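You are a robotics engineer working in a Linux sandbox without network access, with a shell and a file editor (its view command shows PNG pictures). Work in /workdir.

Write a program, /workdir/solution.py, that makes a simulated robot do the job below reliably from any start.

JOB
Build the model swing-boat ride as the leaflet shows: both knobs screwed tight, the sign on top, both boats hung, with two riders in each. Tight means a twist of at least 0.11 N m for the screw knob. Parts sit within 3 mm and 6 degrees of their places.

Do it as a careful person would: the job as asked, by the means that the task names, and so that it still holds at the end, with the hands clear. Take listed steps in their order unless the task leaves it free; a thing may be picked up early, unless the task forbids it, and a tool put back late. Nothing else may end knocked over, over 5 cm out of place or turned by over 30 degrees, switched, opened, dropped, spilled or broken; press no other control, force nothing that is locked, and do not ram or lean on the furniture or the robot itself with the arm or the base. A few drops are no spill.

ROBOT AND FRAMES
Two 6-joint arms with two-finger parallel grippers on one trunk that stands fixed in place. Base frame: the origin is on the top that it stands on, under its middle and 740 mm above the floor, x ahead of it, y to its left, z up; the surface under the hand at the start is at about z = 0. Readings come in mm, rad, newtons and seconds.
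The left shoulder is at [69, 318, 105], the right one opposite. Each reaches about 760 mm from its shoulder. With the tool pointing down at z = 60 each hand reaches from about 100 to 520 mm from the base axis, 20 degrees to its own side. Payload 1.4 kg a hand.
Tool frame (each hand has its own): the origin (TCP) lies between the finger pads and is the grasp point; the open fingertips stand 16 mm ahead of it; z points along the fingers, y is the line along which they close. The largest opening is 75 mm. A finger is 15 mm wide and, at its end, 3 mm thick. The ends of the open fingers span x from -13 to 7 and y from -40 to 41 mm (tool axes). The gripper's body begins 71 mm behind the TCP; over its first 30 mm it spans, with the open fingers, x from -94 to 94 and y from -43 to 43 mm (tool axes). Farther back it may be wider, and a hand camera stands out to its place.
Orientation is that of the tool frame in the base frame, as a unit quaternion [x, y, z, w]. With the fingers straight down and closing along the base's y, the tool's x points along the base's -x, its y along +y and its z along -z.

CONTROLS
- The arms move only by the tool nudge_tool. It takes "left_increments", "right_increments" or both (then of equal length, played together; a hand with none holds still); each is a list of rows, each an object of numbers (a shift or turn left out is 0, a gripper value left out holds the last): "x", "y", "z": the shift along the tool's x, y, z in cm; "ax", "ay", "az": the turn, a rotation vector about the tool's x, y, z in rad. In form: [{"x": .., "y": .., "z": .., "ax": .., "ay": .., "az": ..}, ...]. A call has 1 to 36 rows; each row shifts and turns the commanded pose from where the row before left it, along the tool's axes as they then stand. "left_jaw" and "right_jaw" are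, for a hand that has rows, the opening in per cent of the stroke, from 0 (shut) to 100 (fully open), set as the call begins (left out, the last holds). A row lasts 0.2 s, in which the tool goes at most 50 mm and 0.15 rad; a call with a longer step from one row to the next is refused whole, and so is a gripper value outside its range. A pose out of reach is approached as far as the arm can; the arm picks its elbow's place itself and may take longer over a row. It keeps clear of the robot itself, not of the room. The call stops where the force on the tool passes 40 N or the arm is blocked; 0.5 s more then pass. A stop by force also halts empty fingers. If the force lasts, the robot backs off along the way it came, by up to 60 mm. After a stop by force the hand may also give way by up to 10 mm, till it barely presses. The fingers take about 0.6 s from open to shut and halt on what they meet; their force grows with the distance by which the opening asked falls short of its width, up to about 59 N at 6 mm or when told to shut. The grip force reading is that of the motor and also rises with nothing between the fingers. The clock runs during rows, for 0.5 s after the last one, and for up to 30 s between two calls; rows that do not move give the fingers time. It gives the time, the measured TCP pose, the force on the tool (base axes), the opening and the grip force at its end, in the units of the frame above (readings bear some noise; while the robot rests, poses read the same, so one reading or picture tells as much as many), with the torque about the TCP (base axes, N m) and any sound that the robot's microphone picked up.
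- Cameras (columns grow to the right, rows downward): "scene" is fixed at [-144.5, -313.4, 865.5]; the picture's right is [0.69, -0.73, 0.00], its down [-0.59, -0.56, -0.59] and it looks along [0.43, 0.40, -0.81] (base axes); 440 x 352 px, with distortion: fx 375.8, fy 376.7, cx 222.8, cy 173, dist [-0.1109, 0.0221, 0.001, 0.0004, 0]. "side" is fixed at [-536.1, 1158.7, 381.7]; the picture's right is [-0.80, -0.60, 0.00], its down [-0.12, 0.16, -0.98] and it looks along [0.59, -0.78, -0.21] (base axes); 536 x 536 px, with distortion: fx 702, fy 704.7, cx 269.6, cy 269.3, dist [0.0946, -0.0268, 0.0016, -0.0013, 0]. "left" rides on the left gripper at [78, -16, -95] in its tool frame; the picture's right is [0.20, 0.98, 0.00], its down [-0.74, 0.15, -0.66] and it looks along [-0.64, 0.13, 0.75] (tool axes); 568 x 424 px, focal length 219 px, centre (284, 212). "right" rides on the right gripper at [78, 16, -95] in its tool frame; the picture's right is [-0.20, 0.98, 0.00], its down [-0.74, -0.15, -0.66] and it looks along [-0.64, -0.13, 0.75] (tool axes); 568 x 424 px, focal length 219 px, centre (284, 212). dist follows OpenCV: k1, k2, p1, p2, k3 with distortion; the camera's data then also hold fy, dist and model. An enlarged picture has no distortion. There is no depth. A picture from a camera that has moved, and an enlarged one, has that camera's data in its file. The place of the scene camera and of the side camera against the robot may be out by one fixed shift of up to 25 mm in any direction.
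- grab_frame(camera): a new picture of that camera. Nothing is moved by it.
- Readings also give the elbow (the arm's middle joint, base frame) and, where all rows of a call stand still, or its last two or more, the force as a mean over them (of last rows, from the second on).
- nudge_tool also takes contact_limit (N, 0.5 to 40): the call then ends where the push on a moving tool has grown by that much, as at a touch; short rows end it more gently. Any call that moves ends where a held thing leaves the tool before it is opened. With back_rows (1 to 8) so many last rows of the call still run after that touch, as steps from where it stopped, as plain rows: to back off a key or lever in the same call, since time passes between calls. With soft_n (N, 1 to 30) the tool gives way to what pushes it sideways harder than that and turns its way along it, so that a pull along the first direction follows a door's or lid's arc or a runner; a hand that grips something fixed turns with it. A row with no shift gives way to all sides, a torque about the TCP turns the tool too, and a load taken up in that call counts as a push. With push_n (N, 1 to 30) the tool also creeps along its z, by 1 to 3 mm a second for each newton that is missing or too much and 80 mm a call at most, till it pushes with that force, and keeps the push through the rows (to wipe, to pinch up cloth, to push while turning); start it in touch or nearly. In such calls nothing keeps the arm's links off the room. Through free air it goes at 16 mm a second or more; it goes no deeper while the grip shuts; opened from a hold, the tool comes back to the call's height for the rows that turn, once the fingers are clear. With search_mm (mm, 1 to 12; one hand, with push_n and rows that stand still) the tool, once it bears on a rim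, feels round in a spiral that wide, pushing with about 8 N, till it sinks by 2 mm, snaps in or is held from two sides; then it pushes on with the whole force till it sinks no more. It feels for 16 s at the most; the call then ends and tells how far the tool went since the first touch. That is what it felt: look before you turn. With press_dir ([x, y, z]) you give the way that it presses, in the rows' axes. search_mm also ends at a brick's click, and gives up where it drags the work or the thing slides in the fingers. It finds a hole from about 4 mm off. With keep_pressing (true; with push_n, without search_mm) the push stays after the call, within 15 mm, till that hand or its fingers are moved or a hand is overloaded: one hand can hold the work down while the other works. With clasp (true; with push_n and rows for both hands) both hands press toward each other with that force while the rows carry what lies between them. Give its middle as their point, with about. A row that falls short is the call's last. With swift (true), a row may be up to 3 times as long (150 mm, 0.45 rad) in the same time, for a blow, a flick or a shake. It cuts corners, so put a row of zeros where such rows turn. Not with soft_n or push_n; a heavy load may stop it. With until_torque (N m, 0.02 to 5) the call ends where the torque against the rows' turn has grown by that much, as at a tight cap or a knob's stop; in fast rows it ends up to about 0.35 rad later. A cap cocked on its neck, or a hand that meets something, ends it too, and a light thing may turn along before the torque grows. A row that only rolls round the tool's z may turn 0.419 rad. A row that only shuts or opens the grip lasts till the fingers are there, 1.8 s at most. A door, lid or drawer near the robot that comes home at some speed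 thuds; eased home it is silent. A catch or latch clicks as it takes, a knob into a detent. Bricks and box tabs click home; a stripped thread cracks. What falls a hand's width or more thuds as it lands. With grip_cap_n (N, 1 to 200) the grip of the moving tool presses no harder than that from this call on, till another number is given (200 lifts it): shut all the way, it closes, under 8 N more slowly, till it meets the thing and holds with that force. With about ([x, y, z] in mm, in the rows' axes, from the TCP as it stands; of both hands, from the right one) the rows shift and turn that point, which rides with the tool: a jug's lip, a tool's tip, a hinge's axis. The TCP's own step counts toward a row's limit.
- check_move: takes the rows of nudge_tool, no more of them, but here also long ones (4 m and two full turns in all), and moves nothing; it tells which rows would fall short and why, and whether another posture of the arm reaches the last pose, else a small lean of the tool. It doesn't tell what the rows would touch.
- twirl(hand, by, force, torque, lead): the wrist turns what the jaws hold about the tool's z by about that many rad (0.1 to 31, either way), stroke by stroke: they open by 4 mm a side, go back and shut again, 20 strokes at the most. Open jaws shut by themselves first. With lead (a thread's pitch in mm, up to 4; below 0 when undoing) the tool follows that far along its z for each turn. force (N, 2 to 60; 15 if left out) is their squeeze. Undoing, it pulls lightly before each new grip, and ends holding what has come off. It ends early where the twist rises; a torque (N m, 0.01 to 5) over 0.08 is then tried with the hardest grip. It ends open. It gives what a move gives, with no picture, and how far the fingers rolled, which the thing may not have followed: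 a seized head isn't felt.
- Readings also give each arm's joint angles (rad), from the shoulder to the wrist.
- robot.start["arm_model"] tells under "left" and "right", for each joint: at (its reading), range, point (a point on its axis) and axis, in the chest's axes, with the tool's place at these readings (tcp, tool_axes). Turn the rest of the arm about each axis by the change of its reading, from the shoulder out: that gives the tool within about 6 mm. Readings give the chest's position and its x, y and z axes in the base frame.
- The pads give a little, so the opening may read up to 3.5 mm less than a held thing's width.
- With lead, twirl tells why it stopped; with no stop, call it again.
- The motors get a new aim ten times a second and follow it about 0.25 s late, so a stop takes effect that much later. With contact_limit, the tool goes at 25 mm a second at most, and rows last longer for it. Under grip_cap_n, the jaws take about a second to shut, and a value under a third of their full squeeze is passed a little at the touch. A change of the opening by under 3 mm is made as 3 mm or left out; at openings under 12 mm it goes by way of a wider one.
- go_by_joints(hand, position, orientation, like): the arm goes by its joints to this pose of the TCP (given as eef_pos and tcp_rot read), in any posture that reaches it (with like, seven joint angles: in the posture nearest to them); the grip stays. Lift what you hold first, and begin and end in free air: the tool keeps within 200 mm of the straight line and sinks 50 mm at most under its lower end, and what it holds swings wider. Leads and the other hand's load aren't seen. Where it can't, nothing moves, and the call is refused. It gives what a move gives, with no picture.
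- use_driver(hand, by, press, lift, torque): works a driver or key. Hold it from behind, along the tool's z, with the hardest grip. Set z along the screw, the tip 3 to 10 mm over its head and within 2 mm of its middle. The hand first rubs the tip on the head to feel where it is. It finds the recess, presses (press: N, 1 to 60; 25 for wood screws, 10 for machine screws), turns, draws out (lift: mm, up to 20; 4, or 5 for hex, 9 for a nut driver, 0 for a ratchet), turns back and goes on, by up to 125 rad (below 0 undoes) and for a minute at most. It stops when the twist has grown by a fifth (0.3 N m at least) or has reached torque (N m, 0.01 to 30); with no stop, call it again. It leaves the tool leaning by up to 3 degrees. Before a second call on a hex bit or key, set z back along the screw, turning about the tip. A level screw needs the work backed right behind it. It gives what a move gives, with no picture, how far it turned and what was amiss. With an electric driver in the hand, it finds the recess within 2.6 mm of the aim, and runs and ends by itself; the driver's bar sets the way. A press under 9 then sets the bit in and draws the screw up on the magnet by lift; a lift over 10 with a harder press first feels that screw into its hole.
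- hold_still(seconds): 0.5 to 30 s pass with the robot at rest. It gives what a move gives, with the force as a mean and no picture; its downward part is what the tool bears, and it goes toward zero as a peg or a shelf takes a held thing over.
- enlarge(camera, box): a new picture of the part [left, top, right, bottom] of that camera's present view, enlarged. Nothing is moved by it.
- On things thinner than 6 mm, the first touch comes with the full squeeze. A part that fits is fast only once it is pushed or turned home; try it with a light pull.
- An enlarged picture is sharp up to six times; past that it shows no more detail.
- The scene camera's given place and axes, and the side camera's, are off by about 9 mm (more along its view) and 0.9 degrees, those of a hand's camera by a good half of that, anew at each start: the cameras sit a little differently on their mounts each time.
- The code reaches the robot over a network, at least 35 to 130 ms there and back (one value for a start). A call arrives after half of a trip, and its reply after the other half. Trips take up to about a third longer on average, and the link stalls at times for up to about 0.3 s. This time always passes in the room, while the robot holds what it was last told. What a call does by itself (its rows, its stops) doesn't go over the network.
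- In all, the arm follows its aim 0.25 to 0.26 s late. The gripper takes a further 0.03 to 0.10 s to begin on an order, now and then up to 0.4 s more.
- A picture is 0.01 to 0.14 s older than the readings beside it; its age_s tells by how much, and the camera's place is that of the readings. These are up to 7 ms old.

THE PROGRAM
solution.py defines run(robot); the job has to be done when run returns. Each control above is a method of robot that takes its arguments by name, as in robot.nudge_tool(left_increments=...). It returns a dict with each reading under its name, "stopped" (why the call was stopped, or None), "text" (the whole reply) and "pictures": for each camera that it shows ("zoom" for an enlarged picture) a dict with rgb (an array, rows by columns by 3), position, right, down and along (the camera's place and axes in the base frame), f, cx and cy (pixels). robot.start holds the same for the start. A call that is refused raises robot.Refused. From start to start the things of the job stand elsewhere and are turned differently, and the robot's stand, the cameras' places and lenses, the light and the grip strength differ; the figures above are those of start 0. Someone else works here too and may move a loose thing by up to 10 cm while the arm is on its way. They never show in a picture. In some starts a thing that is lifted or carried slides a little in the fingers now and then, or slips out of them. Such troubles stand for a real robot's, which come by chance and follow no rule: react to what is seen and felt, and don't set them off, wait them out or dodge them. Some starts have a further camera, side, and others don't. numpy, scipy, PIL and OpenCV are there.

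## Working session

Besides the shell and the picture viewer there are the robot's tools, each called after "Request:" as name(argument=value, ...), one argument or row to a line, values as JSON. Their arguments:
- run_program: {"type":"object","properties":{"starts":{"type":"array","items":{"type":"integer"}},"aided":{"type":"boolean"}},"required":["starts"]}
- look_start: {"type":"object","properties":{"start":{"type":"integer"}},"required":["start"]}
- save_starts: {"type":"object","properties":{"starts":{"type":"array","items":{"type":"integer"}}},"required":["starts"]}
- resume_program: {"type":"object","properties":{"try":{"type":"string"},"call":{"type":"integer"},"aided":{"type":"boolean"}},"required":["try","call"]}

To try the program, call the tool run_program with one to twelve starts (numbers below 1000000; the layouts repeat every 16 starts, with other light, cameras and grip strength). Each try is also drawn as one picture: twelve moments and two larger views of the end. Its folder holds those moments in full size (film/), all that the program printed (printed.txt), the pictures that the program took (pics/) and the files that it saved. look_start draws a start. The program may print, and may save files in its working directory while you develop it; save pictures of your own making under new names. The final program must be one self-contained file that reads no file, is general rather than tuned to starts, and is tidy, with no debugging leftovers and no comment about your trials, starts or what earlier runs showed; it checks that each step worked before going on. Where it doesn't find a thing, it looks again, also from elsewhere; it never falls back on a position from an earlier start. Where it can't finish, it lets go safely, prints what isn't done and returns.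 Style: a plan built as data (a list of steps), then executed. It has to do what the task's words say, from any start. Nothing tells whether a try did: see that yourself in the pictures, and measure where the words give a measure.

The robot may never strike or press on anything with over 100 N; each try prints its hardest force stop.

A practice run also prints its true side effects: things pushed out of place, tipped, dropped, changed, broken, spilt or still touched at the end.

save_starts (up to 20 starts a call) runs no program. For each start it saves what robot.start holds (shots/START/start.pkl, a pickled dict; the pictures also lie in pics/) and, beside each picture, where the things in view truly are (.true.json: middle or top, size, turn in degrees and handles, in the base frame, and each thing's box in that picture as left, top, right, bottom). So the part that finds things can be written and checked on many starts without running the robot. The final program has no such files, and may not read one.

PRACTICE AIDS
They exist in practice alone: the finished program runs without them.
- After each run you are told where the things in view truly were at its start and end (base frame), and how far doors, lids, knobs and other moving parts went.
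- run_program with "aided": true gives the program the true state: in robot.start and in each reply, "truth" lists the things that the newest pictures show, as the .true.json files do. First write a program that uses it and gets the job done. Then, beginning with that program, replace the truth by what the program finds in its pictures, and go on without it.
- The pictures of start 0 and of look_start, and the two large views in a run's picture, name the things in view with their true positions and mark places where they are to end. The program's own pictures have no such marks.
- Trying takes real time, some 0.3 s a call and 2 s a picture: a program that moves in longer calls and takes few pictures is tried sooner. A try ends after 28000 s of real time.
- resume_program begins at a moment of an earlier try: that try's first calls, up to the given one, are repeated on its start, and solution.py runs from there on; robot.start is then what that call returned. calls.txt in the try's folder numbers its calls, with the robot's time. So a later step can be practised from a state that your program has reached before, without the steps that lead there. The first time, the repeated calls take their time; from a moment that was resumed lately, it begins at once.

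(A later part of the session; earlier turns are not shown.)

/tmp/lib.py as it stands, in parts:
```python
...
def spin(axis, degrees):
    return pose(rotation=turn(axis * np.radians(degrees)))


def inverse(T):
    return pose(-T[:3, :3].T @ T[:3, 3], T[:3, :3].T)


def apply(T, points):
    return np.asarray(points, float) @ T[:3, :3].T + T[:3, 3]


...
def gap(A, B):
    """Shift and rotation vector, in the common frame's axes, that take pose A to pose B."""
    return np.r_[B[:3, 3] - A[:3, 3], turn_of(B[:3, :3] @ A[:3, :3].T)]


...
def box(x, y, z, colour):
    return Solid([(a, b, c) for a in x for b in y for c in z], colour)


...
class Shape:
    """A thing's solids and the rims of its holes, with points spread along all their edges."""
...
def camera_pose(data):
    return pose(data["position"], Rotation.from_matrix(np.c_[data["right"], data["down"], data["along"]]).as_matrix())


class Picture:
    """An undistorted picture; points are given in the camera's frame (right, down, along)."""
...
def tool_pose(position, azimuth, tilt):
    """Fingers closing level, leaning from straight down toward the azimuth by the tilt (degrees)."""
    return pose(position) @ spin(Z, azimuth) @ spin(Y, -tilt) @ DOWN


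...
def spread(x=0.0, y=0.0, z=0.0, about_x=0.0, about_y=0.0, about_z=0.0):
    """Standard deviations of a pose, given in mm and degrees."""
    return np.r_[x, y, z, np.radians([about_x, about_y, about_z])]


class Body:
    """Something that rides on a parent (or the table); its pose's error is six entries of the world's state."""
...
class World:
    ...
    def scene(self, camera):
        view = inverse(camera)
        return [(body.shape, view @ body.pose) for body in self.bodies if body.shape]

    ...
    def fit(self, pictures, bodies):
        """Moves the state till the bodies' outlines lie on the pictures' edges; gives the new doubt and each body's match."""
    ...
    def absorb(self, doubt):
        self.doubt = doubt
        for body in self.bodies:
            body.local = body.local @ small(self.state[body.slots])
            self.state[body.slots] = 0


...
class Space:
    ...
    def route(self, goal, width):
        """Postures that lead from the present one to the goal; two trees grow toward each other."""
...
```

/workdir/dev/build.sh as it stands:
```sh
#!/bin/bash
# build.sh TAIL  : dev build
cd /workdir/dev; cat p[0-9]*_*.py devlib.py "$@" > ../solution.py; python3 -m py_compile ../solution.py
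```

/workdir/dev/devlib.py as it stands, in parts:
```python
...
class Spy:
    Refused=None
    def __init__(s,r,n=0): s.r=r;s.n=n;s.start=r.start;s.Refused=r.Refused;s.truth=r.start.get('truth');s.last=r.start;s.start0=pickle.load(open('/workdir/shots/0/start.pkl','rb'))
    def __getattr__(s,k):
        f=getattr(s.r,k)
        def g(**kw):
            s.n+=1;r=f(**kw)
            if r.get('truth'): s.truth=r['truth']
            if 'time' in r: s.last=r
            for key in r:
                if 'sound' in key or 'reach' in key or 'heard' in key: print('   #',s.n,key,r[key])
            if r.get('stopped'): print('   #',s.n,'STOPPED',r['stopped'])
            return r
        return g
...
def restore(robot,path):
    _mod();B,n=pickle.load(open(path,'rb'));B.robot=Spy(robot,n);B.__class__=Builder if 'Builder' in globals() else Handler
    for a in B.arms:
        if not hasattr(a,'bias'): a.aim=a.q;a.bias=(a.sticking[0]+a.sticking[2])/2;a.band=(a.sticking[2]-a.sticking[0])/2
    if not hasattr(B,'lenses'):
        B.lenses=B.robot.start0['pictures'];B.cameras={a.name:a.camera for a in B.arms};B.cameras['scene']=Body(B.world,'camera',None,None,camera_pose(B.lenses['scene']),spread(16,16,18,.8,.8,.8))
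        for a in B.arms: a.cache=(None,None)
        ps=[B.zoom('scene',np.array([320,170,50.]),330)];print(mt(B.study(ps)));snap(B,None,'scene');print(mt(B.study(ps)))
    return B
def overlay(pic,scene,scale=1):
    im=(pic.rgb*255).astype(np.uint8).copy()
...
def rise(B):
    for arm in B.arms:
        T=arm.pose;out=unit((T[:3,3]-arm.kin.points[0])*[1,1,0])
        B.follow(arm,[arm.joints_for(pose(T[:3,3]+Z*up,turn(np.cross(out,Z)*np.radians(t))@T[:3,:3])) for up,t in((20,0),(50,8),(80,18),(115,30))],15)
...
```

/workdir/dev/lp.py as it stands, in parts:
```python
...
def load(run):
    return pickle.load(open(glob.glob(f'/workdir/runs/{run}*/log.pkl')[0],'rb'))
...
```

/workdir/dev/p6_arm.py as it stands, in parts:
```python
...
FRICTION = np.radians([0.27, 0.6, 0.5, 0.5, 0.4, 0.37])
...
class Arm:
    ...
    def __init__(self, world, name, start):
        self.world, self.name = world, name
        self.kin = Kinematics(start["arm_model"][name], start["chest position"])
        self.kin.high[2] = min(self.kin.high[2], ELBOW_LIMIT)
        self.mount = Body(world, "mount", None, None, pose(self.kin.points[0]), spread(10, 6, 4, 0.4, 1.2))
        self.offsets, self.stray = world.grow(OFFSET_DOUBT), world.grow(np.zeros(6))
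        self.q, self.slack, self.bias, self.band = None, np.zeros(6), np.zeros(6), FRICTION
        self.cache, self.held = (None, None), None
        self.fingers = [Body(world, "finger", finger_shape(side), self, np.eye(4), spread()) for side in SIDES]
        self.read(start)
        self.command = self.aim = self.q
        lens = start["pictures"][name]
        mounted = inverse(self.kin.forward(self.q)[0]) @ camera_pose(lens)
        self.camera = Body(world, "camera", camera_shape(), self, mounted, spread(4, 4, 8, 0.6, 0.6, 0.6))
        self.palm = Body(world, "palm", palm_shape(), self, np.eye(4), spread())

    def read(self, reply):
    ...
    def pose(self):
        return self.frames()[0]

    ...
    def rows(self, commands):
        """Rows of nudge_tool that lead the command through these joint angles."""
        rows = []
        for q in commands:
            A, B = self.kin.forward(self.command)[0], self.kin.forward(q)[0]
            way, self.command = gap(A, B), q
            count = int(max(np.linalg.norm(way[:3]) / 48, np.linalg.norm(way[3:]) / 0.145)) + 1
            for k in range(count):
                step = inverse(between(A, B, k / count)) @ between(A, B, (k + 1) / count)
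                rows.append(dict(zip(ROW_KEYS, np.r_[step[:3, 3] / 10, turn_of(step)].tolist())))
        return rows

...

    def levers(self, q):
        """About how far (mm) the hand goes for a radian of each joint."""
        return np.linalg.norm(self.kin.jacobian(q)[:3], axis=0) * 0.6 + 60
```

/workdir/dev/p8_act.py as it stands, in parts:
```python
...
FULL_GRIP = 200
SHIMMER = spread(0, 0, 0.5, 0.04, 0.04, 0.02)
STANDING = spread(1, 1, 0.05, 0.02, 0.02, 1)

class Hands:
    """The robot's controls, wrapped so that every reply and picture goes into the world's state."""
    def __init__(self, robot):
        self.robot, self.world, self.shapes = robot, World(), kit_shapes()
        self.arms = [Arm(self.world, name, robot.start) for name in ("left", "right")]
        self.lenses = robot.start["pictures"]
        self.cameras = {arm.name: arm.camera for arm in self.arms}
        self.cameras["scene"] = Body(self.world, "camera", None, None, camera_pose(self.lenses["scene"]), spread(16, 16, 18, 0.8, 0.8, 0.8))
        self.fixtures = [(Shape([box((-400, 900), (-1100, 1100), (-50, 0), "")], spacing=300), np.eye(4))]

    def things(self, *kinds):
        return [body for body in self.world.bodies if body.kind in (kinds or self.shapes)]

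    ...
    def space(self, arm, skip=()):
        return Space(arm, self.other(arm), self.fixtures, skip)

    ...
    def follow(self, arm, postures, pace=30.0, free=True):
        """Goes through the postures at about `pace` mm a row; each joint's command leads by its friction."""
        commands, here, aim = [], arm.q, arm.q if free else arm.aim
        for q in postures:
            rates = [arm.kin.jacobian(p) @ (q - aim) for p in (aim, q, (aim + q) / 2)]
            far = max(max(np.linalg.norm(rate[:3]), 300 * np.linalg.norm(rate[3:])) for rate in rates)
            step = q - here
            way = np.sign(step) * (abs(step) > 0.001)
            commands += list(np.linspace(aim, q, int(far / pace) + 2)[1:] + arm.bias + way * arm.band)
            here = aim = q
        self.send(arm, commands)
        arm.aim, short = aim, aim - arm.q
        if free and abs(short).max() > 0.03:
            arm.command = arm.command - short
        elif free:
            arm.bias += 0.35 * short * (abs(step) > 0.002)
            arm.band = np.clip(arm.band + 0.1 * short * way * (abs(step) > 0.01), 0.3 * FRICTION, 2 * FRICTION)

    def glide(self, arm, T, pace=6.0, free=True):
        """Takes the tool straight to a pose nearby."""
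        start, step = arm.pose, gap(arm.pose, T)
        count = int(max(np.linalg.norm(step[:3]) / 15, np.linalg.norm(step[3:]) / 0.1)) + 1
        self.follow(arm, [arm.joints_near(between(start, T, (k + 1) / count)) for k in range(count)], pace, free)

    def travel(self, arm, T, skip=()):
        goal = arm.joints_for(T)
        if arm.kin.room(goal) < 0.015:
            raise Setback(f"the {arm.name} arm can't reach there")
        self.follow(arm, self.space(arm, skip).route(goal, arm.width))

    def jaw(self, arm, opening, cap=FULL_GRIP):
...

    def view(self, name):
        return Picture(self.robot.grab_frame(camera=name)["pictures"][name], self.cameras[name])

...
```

View /tmp/m.png

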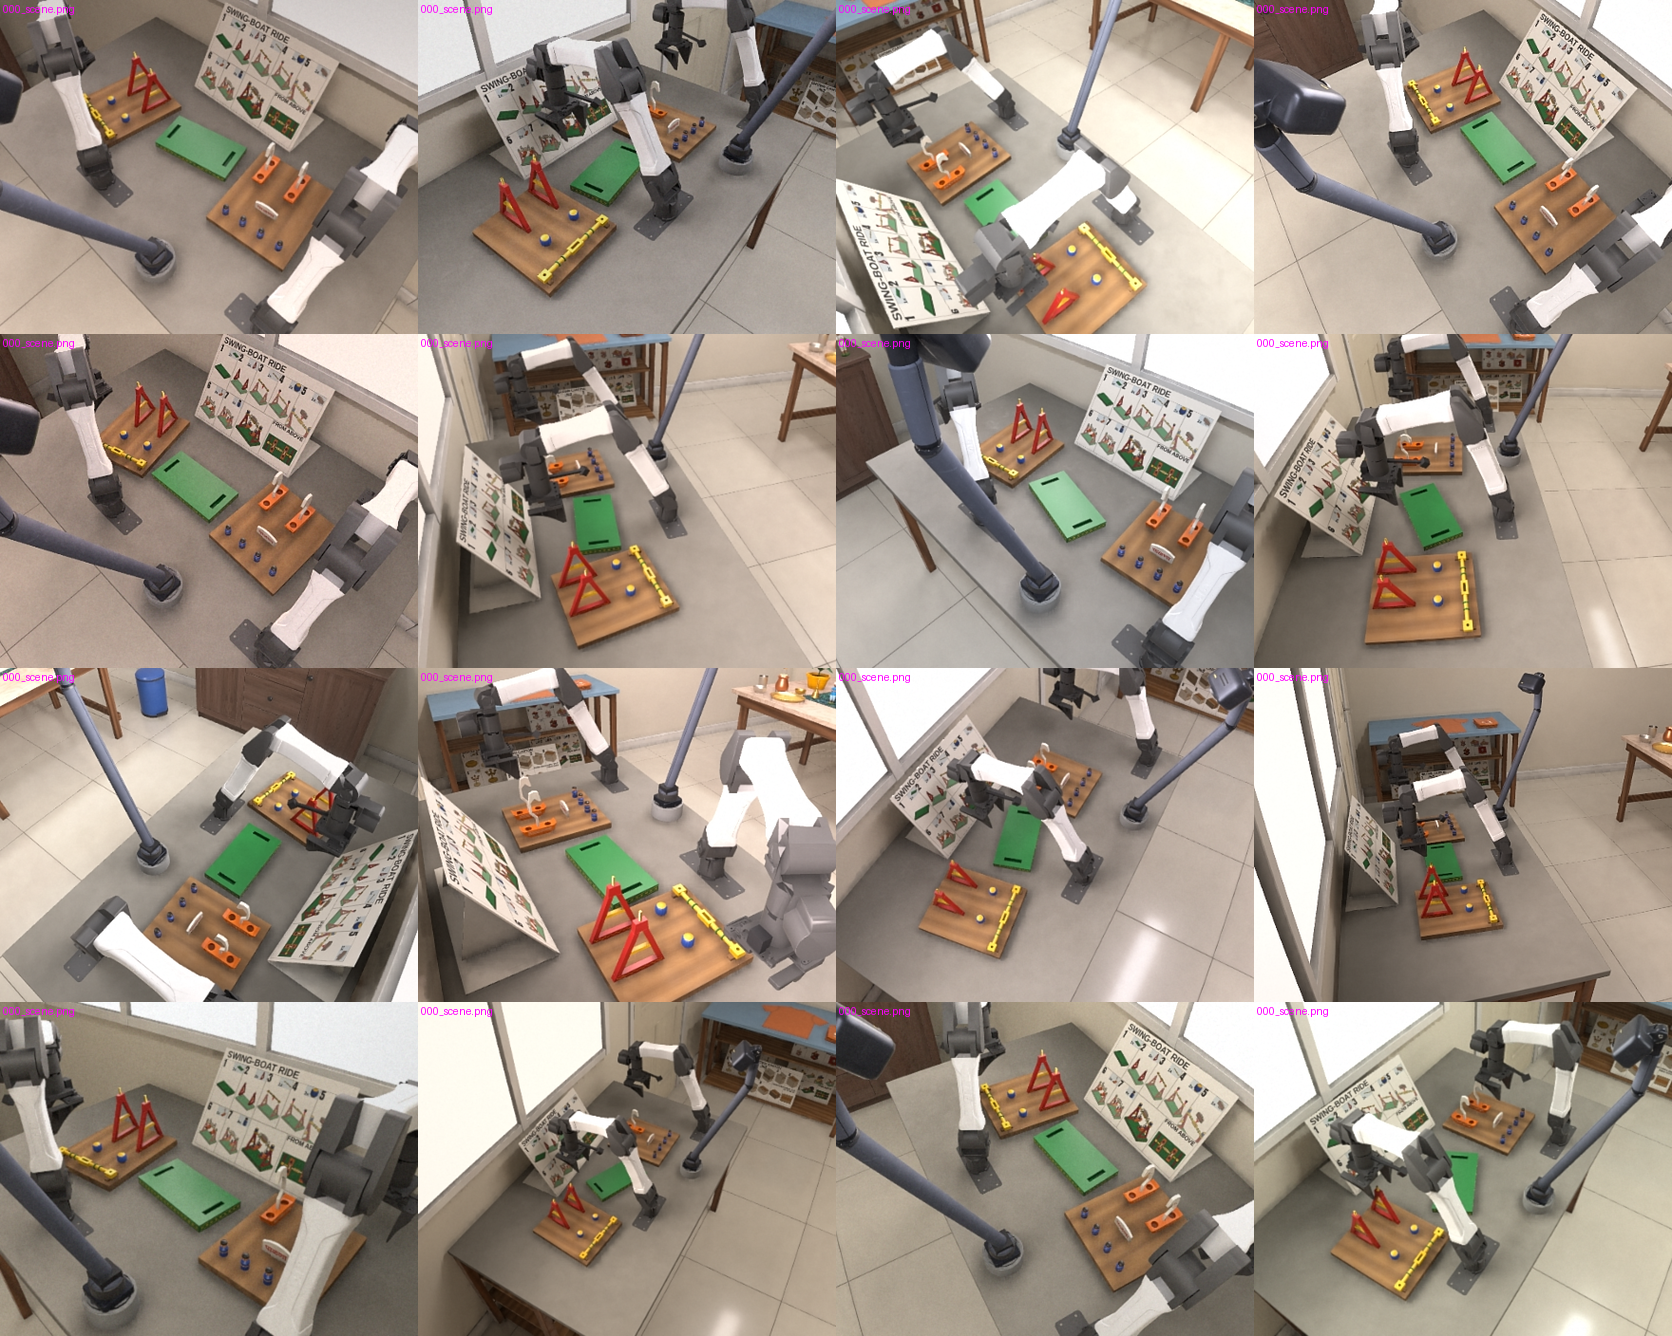

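```bash
cd /workdir/dev; cp -r /workdir/dev /workdir/dev_bak1; python3 - <<'E'
s=open('p6_arm.py').read()
s=s.replace("self.q, self.slack, self.bias, self.band = None, np.zeros(6), np.zeros(6), FRICTION","self.q, self.slack, self.band = None, np.zeros(6), FRICTION")
s=s.replace("""        for q in commands:
            A, B""","""        for q in np.clip(commands, self.kin.low + 0.012, self.kin.high - 0.012):
            A, B""")
s=s.replace('''    def levers(self, q):''','''    def posted(self, azimuth, radius, height, tilt, roll=0):
        """A tool pose given round the arm's own base."""
        foot = pose(self.kin.points[0] * [1, 1, 0]) @ spin(Z, azimuth)
        return foot @ tool_pose((radius, 0, height), roll, tilt)

    def levers(self, q):''')
open('p6_arm.py','w').write(s)
s=open('p8_act.py').read()
s=s.replace("[1:] + arm.bias + way * arm.band)","[1:] + way * arm.band)")
a=s.index("        arm.aim, short = aim, aim - arm.q");b=s.index("    def glide(")
s=s[:a]+'''        arm.aim, short = aim, (arm.command - way * arm.band - arm.q) * (abs(step) > 0.002)
        if free and abs(short).max() > 0.03:
            arm.command = arm.command - short
        elif free:
            arm.command = arm.command - 0.4 * short
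            arm.band = np.clip(arm.band + 0.1 * short * way * (abs(step) > 0.01), 0.3 * FRICTION, 2 * FRICTION)

'''+s[b:]
s=s.replace('''        self.follow(arm, self.space(arm, skip).route(goal, arm.width))
''','''        route = self.space(arm, skip).route(goal, arm.width)
        before = ([arm.q] + route)[-2]
        near = 45 / max(abs(goal - before) @ arm.levers(goal), 45)
        if near < 1 or len(route) > 1:
            self.follow(arm, route[:-1] + [goal + (before - goal) * min(near, 0.9)])
        self.follow(arm, [goal], 12)
''')
s=s.replace("SHIMMER = spread(0, 0, 0.5, 0.04, 0.04, 0.02)\n","")
s=s.replace("""        self.cameras = {arm.name: arm.camera for arm in self.arms}
        self.cameras["scene"] = Body(self.world, "camera", None, None, camera_pose(self.lenses["scene"]), spread(16, 16, 18, 0.8, 0.8, 0.8))
""","")
a=s.index("    def view(")
s=s[:a]+'''    def view(self, arm):
        return Picture(self.robot.grab_frame(camera=arm.name)["pictures"][arm.name], arm.camera)

    def zoom(self, arm, point, radius):
        """An enlarged picture of a ball round a point."""
        lens = self.lenses[arm.name]
        seen, size = apply(inverse(arm.camera.pose), point), np.array(lens["rgb"].shape[1::-1])
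        scale = lens["f"] / max(seen[2], 40)
        half = size / size[1] * np.clip(radius * scale, size[1] / 12, 150)
        middle = np.clip(seen[:2] * scale + [lens["cx"], lens["cy"]], half, size - half)
        frame = np.r_[middle - half, middle + half].round().astype(int).tolist()
        return Picture(self.robot.enlarge(camera=arm.name, box=frame)["pictures"]["zoom"], arm.camera)

    def study(self, pictures, extra=()):
        """Updates the world from pictures; gives how well each thing in view matched."""
        doubt, match = self.world.fit(pictures, self.things() + list(extra))
        self.world.absorb(doubt)
        self.last, self.last_scene = pictures, [self.world.scene(p.camera.pose) for p in pictures]
        return match
'''
open('p8_act.py','w').write(s)
s=open('p9_steps.py').read()
s=s.replace(" + arm.bias","")
open('p9_steps.py','w').write(s)
s=open('devlib.py').read()
a=s.index("    for a in B.arms:\n        if not hasattr(a,'bias')");b=s.index("    return B\ndef overlay")
s=s[:a]+s[b:]
s=s.replace("s.n+=1;r=f(**kw)\n","s.n+=1;r=f(**kw)\n            if s.log is not None: s.log.append((k,kw,r))\n").replace("    Refused=None\n","    Refused=None;log=None\n")
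s=s.replace("s.start0=pickle.load(open('/workdir/shots/0/start.pkl','rb'))","pass")
open('devlib.py','w').write(s)
E
cat > x16.py <<'E'
VIEWS={'left':((45,200,215,20,20),(10,210,215,25,-25),(-20,190,205,15,0),(-45,210,215,25,25)),'right':((50,210,215,25,0),(25,190,205,15,25),(5,210,215,25,-25))}
def run(robot):
    t0=time.time();S=Spy(robot);S.log=[('start',None,robot.start)];B=Hands(S);rise(B);L,R=B.arms
    B.fixtures.append((Shape([box((200,900),(-500,900),(0,175),'')],spacing=100),np.eye(4)))
    park=lambda arm:B.travel(arm,arm.posted(80 if arm is L else -50,230,250,30))
    park(R);e=[]
    for arm in B.arms:
        for v in VIEWS[arm.name]:
            B.travel(arm,arm.posted(*v));B.view(arm);e.append(np.linalg.norm(gap(arm.pose,arm.posted(*v))[:3]).round(1))
        park(arm)
    pickle.dump(S.log,open('log.pkl','wb'));print(*e,round(t0%1000),round(time.time()-t0))
E
./build.sh x16.py
```

```text
(no output)
```

Request:
run_program(
  starts=[0,1,2,3,4,5,6,7],
  aided=true,
)

```text
start 0: the program ran to its end; ended at 46 s after 29 calls; force stops 0; side effects: none; picture: runs/038_start0/film.png
truly, at the start (base frame, mm): ride base middle [338.0, 174.0, 11.0], turned -79.0 degrees; a-frame middle [374.0, 496.0, 91.0], turned -100.0 degrees; a-frame middle [357.0, 398.0, 91.0], turned -100.0 degrees; cross beam middle [187.0, 499.0, 34.0], turned -100.0 degrees; swing boat middle [389.0, -34.0, 88.0], turned -85.0 degrees; swing boat middle [398.0, -134.0, 88.0], turned -85.0 degrees; rider doll middle [218.0, -35.0, 39.0], turned -85.0 degrees; rider doll middle [223.0, -90.0, 39.0], turned -85.0 degrees; rider doll middle [228.0, -145.0, 39.0], turned -85.0 degrees; rider doll middle [234.0, -199.0, 39.0], turned -85.0 degrees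; ride sign middle [291.0, -114.0, 33.0], turned -85.0 degrees; screw knob middle [261.0, 516.0, 34.0], turned -100.0 degrees; screw knob middle [244.0, 418.0, 34.0], turned -100.0 degrees; frame board middle [295.0, 480.0, 14.0], turned -100.0 degrees; boat board middle [326.0, -111.0, 10.0], turned -85.0 degrees
truly, at the end (base frame, mm): ride base middle [338.0, 174.0, 11.0], turned -79.0 degrees; a-frame middle [374.0, 496.0, 91.0], turned -100.0 degrees; a-frame middle [357.0, 398.0, 91.0], turned -100.0 degrees; cross beam middle [187.0, 499.0, 34.0], turned -100.0 degrees; swing boat middle [389.0, -34.0, 88.0], turned -85.0 degrees; swing boat middle [398.0, -134.0, 88.0], turned -85.0 degrees; rider doll middle [218.0, -35.0, 39.0], turned -85.0 degrees; rider doll middle [223.0, -90.0, 39.0], turned -85.0 degrees; rider doll middle [228.0, -145.0, 39.0], turned -85.0 degrees; rider doll middle [234.0, -199.0, 39.0], turned -85.0 degrees; ride sign middle [291.0, -114.0, 33.0], turned -85.0 degrees; screw knob middle [261.0, 516.0, 34.0], turned -100.0 degrees; screw knob middle [244.0, 418.0, 34.0], turned -100.0 degrees; frame board middle [295.0, 480.0, 14.0], turned -100.0 degrees; boat board middle [326.0, -111.0, 10.0], turned -85.0 degrees
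1.5 4.2 1.7 2.6 0.9 0.7 1.3 264 19

start 1: the program ran to its end; ended at 48 s after 29 calls; force stops 0; side effects: none; picture: runs/038_start1/film.png
truly, at the start (base frame, mm): ride base middle [274.0, 270.0, 11.0], turned -81.0 degrees; a-frame middle [329.0, 589.0, 91.0], turned -87.0 degrees; a-frame middle [334.0, 490.0, 91.0], turned -87.0 degrees; cross beam middle [146.0, 550.0, 34.0], turned -87.0 degrees; swing boat middle [350.0, 55.0, 88.0], turned -90.0 degrees; swing boat middle [350.0, -45.0, 88.0], turned -90.0 degrees; rider doll middle [180.0, 70.0, 39.0], turned -90.0 degrees; rider doll middle [180.0, 15.0, 39.0], turned -90.0 degrees; rider doll middle [180.0, -40.0, 39.0], turned -90.0 degrees; rider doll middle [180.0, -95.0, 39.0], turned -90.0 degrees; ride sign middle [245.0, -15.0, 33.0], turned -90.0 degrees; screw knob middle [214.0, 584.0, 34.0], turned -87.0 degrees; screw knob middle [219.0, 484.0, 34.0], turned -87.0 degrees; swing-boat ride leaflet middle [545.0, 254.0, 133.0], turned -91.0 degrees; frame board middle [256.0, 556.0, 14.0], turned -87.0 degrees; boat board middle [280.0, -15.0, 10.0], turned -90.0 degrees
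truly, at the end (base frame, mm): ride base middle [274.0, 270.0, 11.0], turned -81.0 degrees; a-frame middle [329.0, 589.0, 91.0], turned -87.0 degrees; a-frame middle [334.0, 490.0, 91.0], turned -87.0 degrees; cross beam middle [146.0, 550.0, 34.0], turned -87.0 degrees; swing boat middle [350.0, 55.0, 88.0], turned -90.0 degrees; swing boat middle [350.0, -45.0, 88.0], turned -90.0 degrees; rider doll middle [180.0, 70.0, 39.0], turned -90.0 degrees; rider doll middle [180.0, 15.0, 39.0], turned -90.0 degrees; rider doll middle [180.0, -40.0, 39.0], turned -90.0 degrees; rider doll middle [180.0, -95.0, 39.0], turned -90.0 degrees; ride sign middle [245.0, -15.0, 33.0], turned -90.0 degrees; screw knob middle [214.0, 584.0, 34.0], turned -87.0 degrees; screw knob middle [219.0, 484.0, 34.0], turned -87.0 degrees; frame board middle [256.0, 556.0, 14.0], turned -87.0 degrees
1.1 0.7 1.8 1.9 1.7 0.3 2.0 265 19

start 2: the program ran to its end; ended at 45 s after 29 calls; force stops 0; side effects: none; picture: runs/038_start2/film.png
truly, at the start (base frame, mm): ride base middle [336.0, 77.0, 11.0], turned -89.0 degrees; a-frame middle [380.0, 386.0, 91.0], turned -93.0 degrees; a-frame middle [375.0, 286.0, 91.0], turned -93.0 degrees; cross beam middle [194.0, 365.0, 34.0], turned -93.0 degrees; swing boat middle [395.0, -138.0, 88.0], turned -87.0 degrees; swing boat middle [401.0, -238.0, 88.0], turned -87.0 degrees; rider doll middle [224.0, -133.0, 39.0], turned -87.0 degrees; rider doll middle [227.0, -188.0, 39.0], turned -87.0 degrees; rider doll middle [231.0, -243.0, 39.0], turned -87.0 degrees; rider doll middle [234.0, -298.0, 39.0], turned -87.0 degrees; ride sign middle [294.0, -214.0, 33.0], turned -87.0 degrees; screw knob middle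 [265.0, 392.0, 34.0], turned -93.0 degrees; screw knob middle [260.0, 292.0, 34.0], turned -93.0 degrees; boat board middle [329.0, -212.0, 10.0], turned -87.0 degrees; frame board middle [304.0, 360.0, 14.0], turned -93.0 degrees; swing-boat ride leaflet middle [612.0, 62.0, 133.0], turned -91.0 degrees
truly, at the end (base frame, mm): ride base middle [336.0, 77.0, 11.0], turned -89.0 degrees; a-frame middle [380.0, 386.0, 91.0], turned -93.0 degrees; a-frame middle [375.0, 286.0, 91.0], turned -93.0 degrees; cross beam middle [194.0, 365.0, 34.0], turned -93.0 degrees; swing boat middle [395.0, -138.0, 88.0], turned -87.0 degrees; swing boat middle [401.0, -238.0, 88.0], turned -87.0 degrees; rider doll middle [224.0, -133.0, 39.0], turned -87.0 degrees; rider doll middle [227.0, -188.0, 39.0], turned -87.0 degrees; rider doll middle [231.0, -243.0, 39.0], turned -87.0 degrees; rider doll middle [234.0, -298.0, 39.0], turned -87.0 degrees; ride sign middle [294.0, -214.0, 33.0], turned -87.0 degrees; screw knob middle [265.0, 392.0, 34.0], turned -93.0 degrees; screw knob middle [260.0, 292.0, 34.0], turned -93.0 degrees; frame board middle [304.0, 360.0, 14.0], turned -93.0 degrees; boat board middle [329.0, -212.0, 10.0], turned -87.0 degrees
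1.3 1.0 1.2 2.2 1.2 0.9 2.6 263 19

start 3: the program ran to its end; ended at 46 s after 29 calls; force stops 0; side effects: none; picture: runs/038_start3/film.png
truly, at the start (base frame, mm): ride base middle [325.0, 174.0, 11.0], turned -90.0 degrees; a-frame middle [397.0, 476.0, 91.0], turned -95.0 degrees; a-frame middle [388.0, 376.0, 91.0], turned -95.0 degrees; cross beam middle [210.0, 461.0, 34.0], turned -95.0 degrees; swing boat middle [400.0, -45.0, 88.0], turned -90.0 degrees; swing boat middle [400.0, -145.0, 88.0], turned -90.0 degrees; rider doll middle [230.0, -30.0, 39.0], turned -90.0 degrees; rider doll middle [230.0, -85.0, 39.0], turned -90.0 degrees; rider doll middle [230.0, -140.0, 39.0], turned -90.0 degrees; rider doll middle [230.0, -195.0, 39.0], turned -90.0 degrees; ride sign middle [295.0, -115.0, 33.0], turned -90.0 degrees; screw knob middle [282.0, 485.0, 34.0], turned -95.0 degrees; screw knob middle [273.0, 386.0, 34.0], turned -95.0 degrees; boat board middle [330.0, -115.0, 10.0], turned -90.0 degrees; frame board middle [319.0, 452.0, 14.0], turned -95.0 degrees
truly, at the end (base frame, mm): ride base middle [325.0, 174.0, 11.0], turned -90.0 degrees; a-frame middle [397.0, 476.0, 91.0], turned -95.0 degrees; a-frame middle [388.0, 376.0, 91.0], turned -95.0 degrees; cross beam middle [210.0, 461.0, 34.0], turned -95.0 degrees; swing boat middle [400.0, -45.0, 88.0], turned -90.0 degrees; swing boat middle [400.0, -145.0, 88.0], turned -90.0 degrees; rider doll middle [230.0, -30.0, 39.0], turned -90.0 degrees; rider doll middle [230.0, -85.0, 39.0], turned -90.0 degrees; rider doll middle [230.0, -140.0, 39.0], turned -90.0 degrees; rider doll middle [230.0, -195.0, 39.0], turned -90.0 degrees; ride sign middle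 [295.0, -115.0, 33.0], turned -90.0 degrees; screw knob middle [282.0, 485.0, 34.0], turned -95.0 degrees; screw knob middle [273.0, 386.0, 34.0], turned -95.0 degrees; frame board middle [319.0, 452.0, 14.0], turned -95.0 degrees; boat board middle [330.0, -115.0, 10.0], turned -90.0 degrees
1.4 2.0 1.8 1.7 1.8 0.5 1.7 263 19

start 4: the program ran to its end; ended at 47 s after 29 calls; force stops 0; side effects: none; picture: runs/038_start4/film.png
truly, at the start (base frame, mm): ride base middle [285.0, 182.0, 11.0], turned -89.0 degrees; a-frame middle [368.0, 519.0, 91.0], turned -77.0 degrees; a-frame middle [390.0, 422.0, 91.0], turned -77.0 degrees; cross beam middle [194.0, 447.0, 34.0], turned -77.0 degrees; swing boat middle [399.0, -34.0, 88.0], turned -93.0 degrees; swing boat middle [394.0, -134.0, 88.0], turned -93.0 degrees; rider doll middle [230.0, -11.0, 39.0], turned -93.0 degrees; rider doll middle [227.0, -66.0, 39.0], turned -93.0 degrees; rider doll middle [225.0, -121.0, 39.0], turned -93.0 degrees; rider doll middle [222.0, -176.0, 39.0], turned -93.0 degrees; ride sign middle [291.0, -99.0, 33.0], turned -93.0 degrees; screw knob middle [256.0, 493.0, 34.0], turned -77.0 degrees; screw knob middle [279.0, 395.0, 34.0], turned -77.0 degrees; frame board middle [301.0, 473.0, 14.0], turned -77.0 degrees; boat board middle [326.0, -101.0, 10.0], turned -93.0 degrees
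truly, at the end (base frame, mm): ride base middle [285.0, 182.0, 11.0], turned -89.0 degrees; a-frame middle [368.0, 519.0, 91.0], turned -77.0 degrees; a-frame middle [390.0, 422.0, 91.0], turned -77.0 degrees; cross beam middle [194.0, 447.0, 34.0], turned -77.0 degrees; swing boat middle [399.0, -34.0, 88.0], turned -93.0 degrees; swing boat middle [394.0, -134.0, 88.0], turned -93.0 degrees; rider doll middle [230.0, -11.0, 39.0], turned -93.0 degrees; rider doll middle [227.0, -66.0, 39.0], turned -93.0 degrees; rider doll middle [225.0, -121.0, 39.0], turned -93.0 degrees; rider doll middle [222.0, -176.0, 39.0], turned -93.0 degrees; ride sign middle [291.0, -99.0, 33.0], turned -93.0 degrees; screw knob middle [256.0, 493.0, 34.0], turned -77.0 degrees; screw knob middle [279.0, 395.0, 34.0], turned -77.0 degrees; frame board middle [301.0, 473.0, 14.0], turned -77.0 degrees
0.7 0.6 0.9 0.5 2.4 1.2 2.0 250 20

start 5: the program ran to its end; ended at 46 s after 29 calls; force stops 0; side effects: none; picture: runs/038_start5/film.png
truly, at the start (base frame, mm): ride base middle [297.0, 271.0, 11.0], turned -97.0 degrees; a-frame middle [384.0, 596.0, 91.0], turned -82.0 degrees; a-frame middle [397.0, 497.0, 91.0], turned -82.0 degrees; cross beam middle [205.0, 542.0, 34.0], turned -82.0 degrees; swing boat middle [400.0, 57.0, 88.0], turned -88.0 degrees; swing boat middle [404.0, -43.0, 88.0], turned -88.0 degrees; rider doll middle [229.0, 65.0, 39.0], turned -88.0 degrees; rider doll middle [231.0, 10.0, 39.0], turned -88.0 degrees; rider doll middle [234.0, -45.0, 39.0], turned -88.0 degrees; rider doll middle [236.0, -100.0, 39.0], turned -88.0 degrees; ride sign middle [298.0, -18.0, 33.0], turned -88.0 degrees; screw knob middle [270.0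, 581.0, 34.0], turned -82.0 degrees; screw knob middle [283.0, 482.0, 34.0], turned -82.0 degrees; swing-boat ride leaflet middle [598.0, 305.0, 133.0], turned -91.0 degrees; frame board middle [314.0, 557.0, 14.0], turned -82.0 degrees; boat board middle [333.0, -16.0, 10.0], turned -88.0 degrees
truly, at the end (base frame, mm): ride base middle [297.0, 271.0, 11.0], turned -97.0 degrees; a-frame middle [384.0, 596.0, 91.0], turned -82.0 degrees; a-frame middle [397.0, 497.0, 91.0], turned -82.0 degrees; cross beam middle [205.0, 542.0, 34.0], turned -82.0 degrees; swing boat middle [400.0, 57.0, 88.0], turned -88.0 degrees; swing boat middle [404.0, -43.0, 88.0], turned -88.0 degrees; rider doll middle [229.0, 65.0, 39.0], turned -88.0 degrees; rider doll middle [231.0, 10.0, 39.0], turned -88.0 degrees; rider doll middle [234.0, -45.0, 39.0], turned -88.0 degrees; rider doll middle [236.0, -100.0, 39.0], turned -88.0 degrees; ride sign middle [298.0, -18.0, 33.0], turned -88.0 degrees; screw knob middle [270.0, 581.0, 34.0], turned -82.0 degrees; screw knob middle [283.0, 482.0, 34.0], turned -82.0 degrees; frame board middle [314.0, 557.0, 14.0], turned -82.0 degrees
0.3 1.2 0.6 0.7 1.9 0.5 1.8 249 21

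start 6: the program ran to its end; ended at 45 s after 29 calls; force stops 0; side effects: none; picture: runs/038_start6/film.png
truly, at the start (base frame, mm): ride base middle [263.0, 163.0, 11.0], turned -107.0 degrees; a-frame middle [395.0, 508.0, 91.0], turned -84.0 degrees; a-frame middle [406.0, 409.0, 91.0], turned -84.0 degrees; cross beam middle [214.0, 458.0, 34.0], turned -84.0 degrees; swing boat middle [395.0, -78.0, 88.0], turned -86.0 degrees; swing boat middle [402.0, -177.0, 88.0], turned -86.0 degrees; rider doll middle [225.0, -74.0, 39.0], turned -86.0 degrees; rider doll middle [229.0, -129.0, 39.0], turned -86.0 degrees; rider doll middle [232.0, -184.0, 39.0], turned -86.0 degrees; rider doll middle [236.0, -239.0, 39.0], turned -86.0 degrees; ride sign middle [295.0, -155.0, 33.0], turned -86.0 degrees; screw knob middle [280.0, 495.0, 34.0], turned -84.0 degrees; screw knob middle [292.0, 396.0, 34.0], turned -84.0 degrees; boat board middle [330.0, -152.0, 10.0], turned -86.0 degrees; frame board middle [323.0, 470.0, 14.0], turned -84.0 degrees
truly, at the end (base frame, mm): ride base middle [263.0, 163.0, 11.0], turned -107.0 degrees; a-frame middle [395.0, 508.0, 91.0], turned -84.0 degrees; a-frame middle [406.0, 409.0, 91.0], turned -84.0 degrees; cross beam middle [214.0, 458.0, 34.0], turned -84.0 degrees; swing boat middle [395.0, -78.0, 88.0], turned -86.0 degrees; swing boat middle [402.0, -177.0, 88.0], turned -86.0 degrees; rider doll middle [225.0, -74.0, 39.0], turned -86.0 degrees; rider doll middle [229.0, -129.0, 39.0], turned -86.0 degrees; rider doll middle [232.0, -184.0, 39.0], turned -86.0 degrees; rider doll middle [236.0, -239.0, 39.0], turned -86.0 degrees; ride sign middle [295.0, -155.0, 33.0], turned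 -86.0 degrees; screw knob middle [280.0, 495.0, 34.0], turned -84.0 degrees; screw knob middle [292.0, 396.0, 34.0], turned -84.0 degrees; frame board middle [323.0, 470.0, 14.0], turned -84.0 degrees; boat board middle [330.0, -152.0, 10.0], turned -86.0 degrees
0.5 2.6 0.7 1.8 0.2 0.8 0.7 250 20

start 7: the program ran to its end; ended at 47 s after 29 calls; force stops 0; side effects: none; picture: runs/038_start7/film.png
truly, at the start (base frame, mm): ride base middle [308.0, 291.0, 11.0], turned -67.0 degrees; a-frame middle [387.0, 611.0, 91.0], turned -88.0 degrees; a-frame middle [391.0, 511.0, 91.0], turned -88.0 degrees; cross beam middle [203.0, 575.0, 34.0], turned -88.0 degrees; swing boat middle [399.0, 33.0, 88.0], turned -92.0 degrees; swing boat middle [395.0, -67.0, 88.0], turned -92.0 degrees; rider doll middle [229.0, 54.0, 39.0], turned -92.0 degrees; rider doll middle [227.0, -1.0, 39.0], turned -92.0 degrees; rider doll middle [225.0, -56.0, 39.0], turned -92.0 degrees; rider doll middle [223.0, -111.0, 39.0], turned -92.0 degrees; ride sign middle [291.0, -33.0, 33.0], turned -92.0 degrees; screw knob middle [272.0, 607.0, 34.0], turned -88.0 degrees; screw knob middle [276.0, 508.0, 34.0], turned -88.0 degrees; swing-boat ride leaflet middle [602.0, 234.0, 133.0], turned -90.0 degrees; boat board middle [326.0, -34.0, 10.0], turned -92.0 degrees; frame board middle [313.0, 579.0, 14.0], turned -88.0 degrees
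truly, at the end (base frame, mm): ride base middle [308.0, 291.0, 11.0], turned -67.0 degrees; a-frame middle [387.0, 611.0, 91.0], turned -88.0 degrees; a-frame middle [391.0, 511.0, 91.0], turned -88.0 degrees; cross beam middle [203.0, 575.0, 34.0], turned -88.0 degrees; swing boat middle [399.0, 33.0, 88.0], turned -92.0 degrees; swing boat middle [395.0, -67.0, 88.0], turned -92.0 degrees; rider doll middle [229.0, 54.0, 39.0], turned -92.0 degrees; rider doll middle [227.0, -1.0, 39.0], turned -92.0 degrees; rider doll middle [225.0, -56.0, 39.0], turned -92.0 degrees; rider doll middle [223.0, -111.0, 39.0], turned -92.0 degrees; ride sign middle [291.0, -33.0, 33.0], turned -92.0 degrees; screw knob middle [272.0, 607.0, 34.0], turned -88.0 degrees; screw knob middle [276.0, 508.0, 34.0], turned -88.0 degrees; frame board middle [313.0, 579.0, 14.0], turned -88.0 degrees
1.5 1.1 1.4 2.1 1.1 1.4 1.4 250 20
```

```bash
cd /workdir/runs; ls | tail -9
```

```text
037_start0
038_start0
038_start1
038_start2
038_start3
038_start4
038_start5
038_start6
038_start7
```

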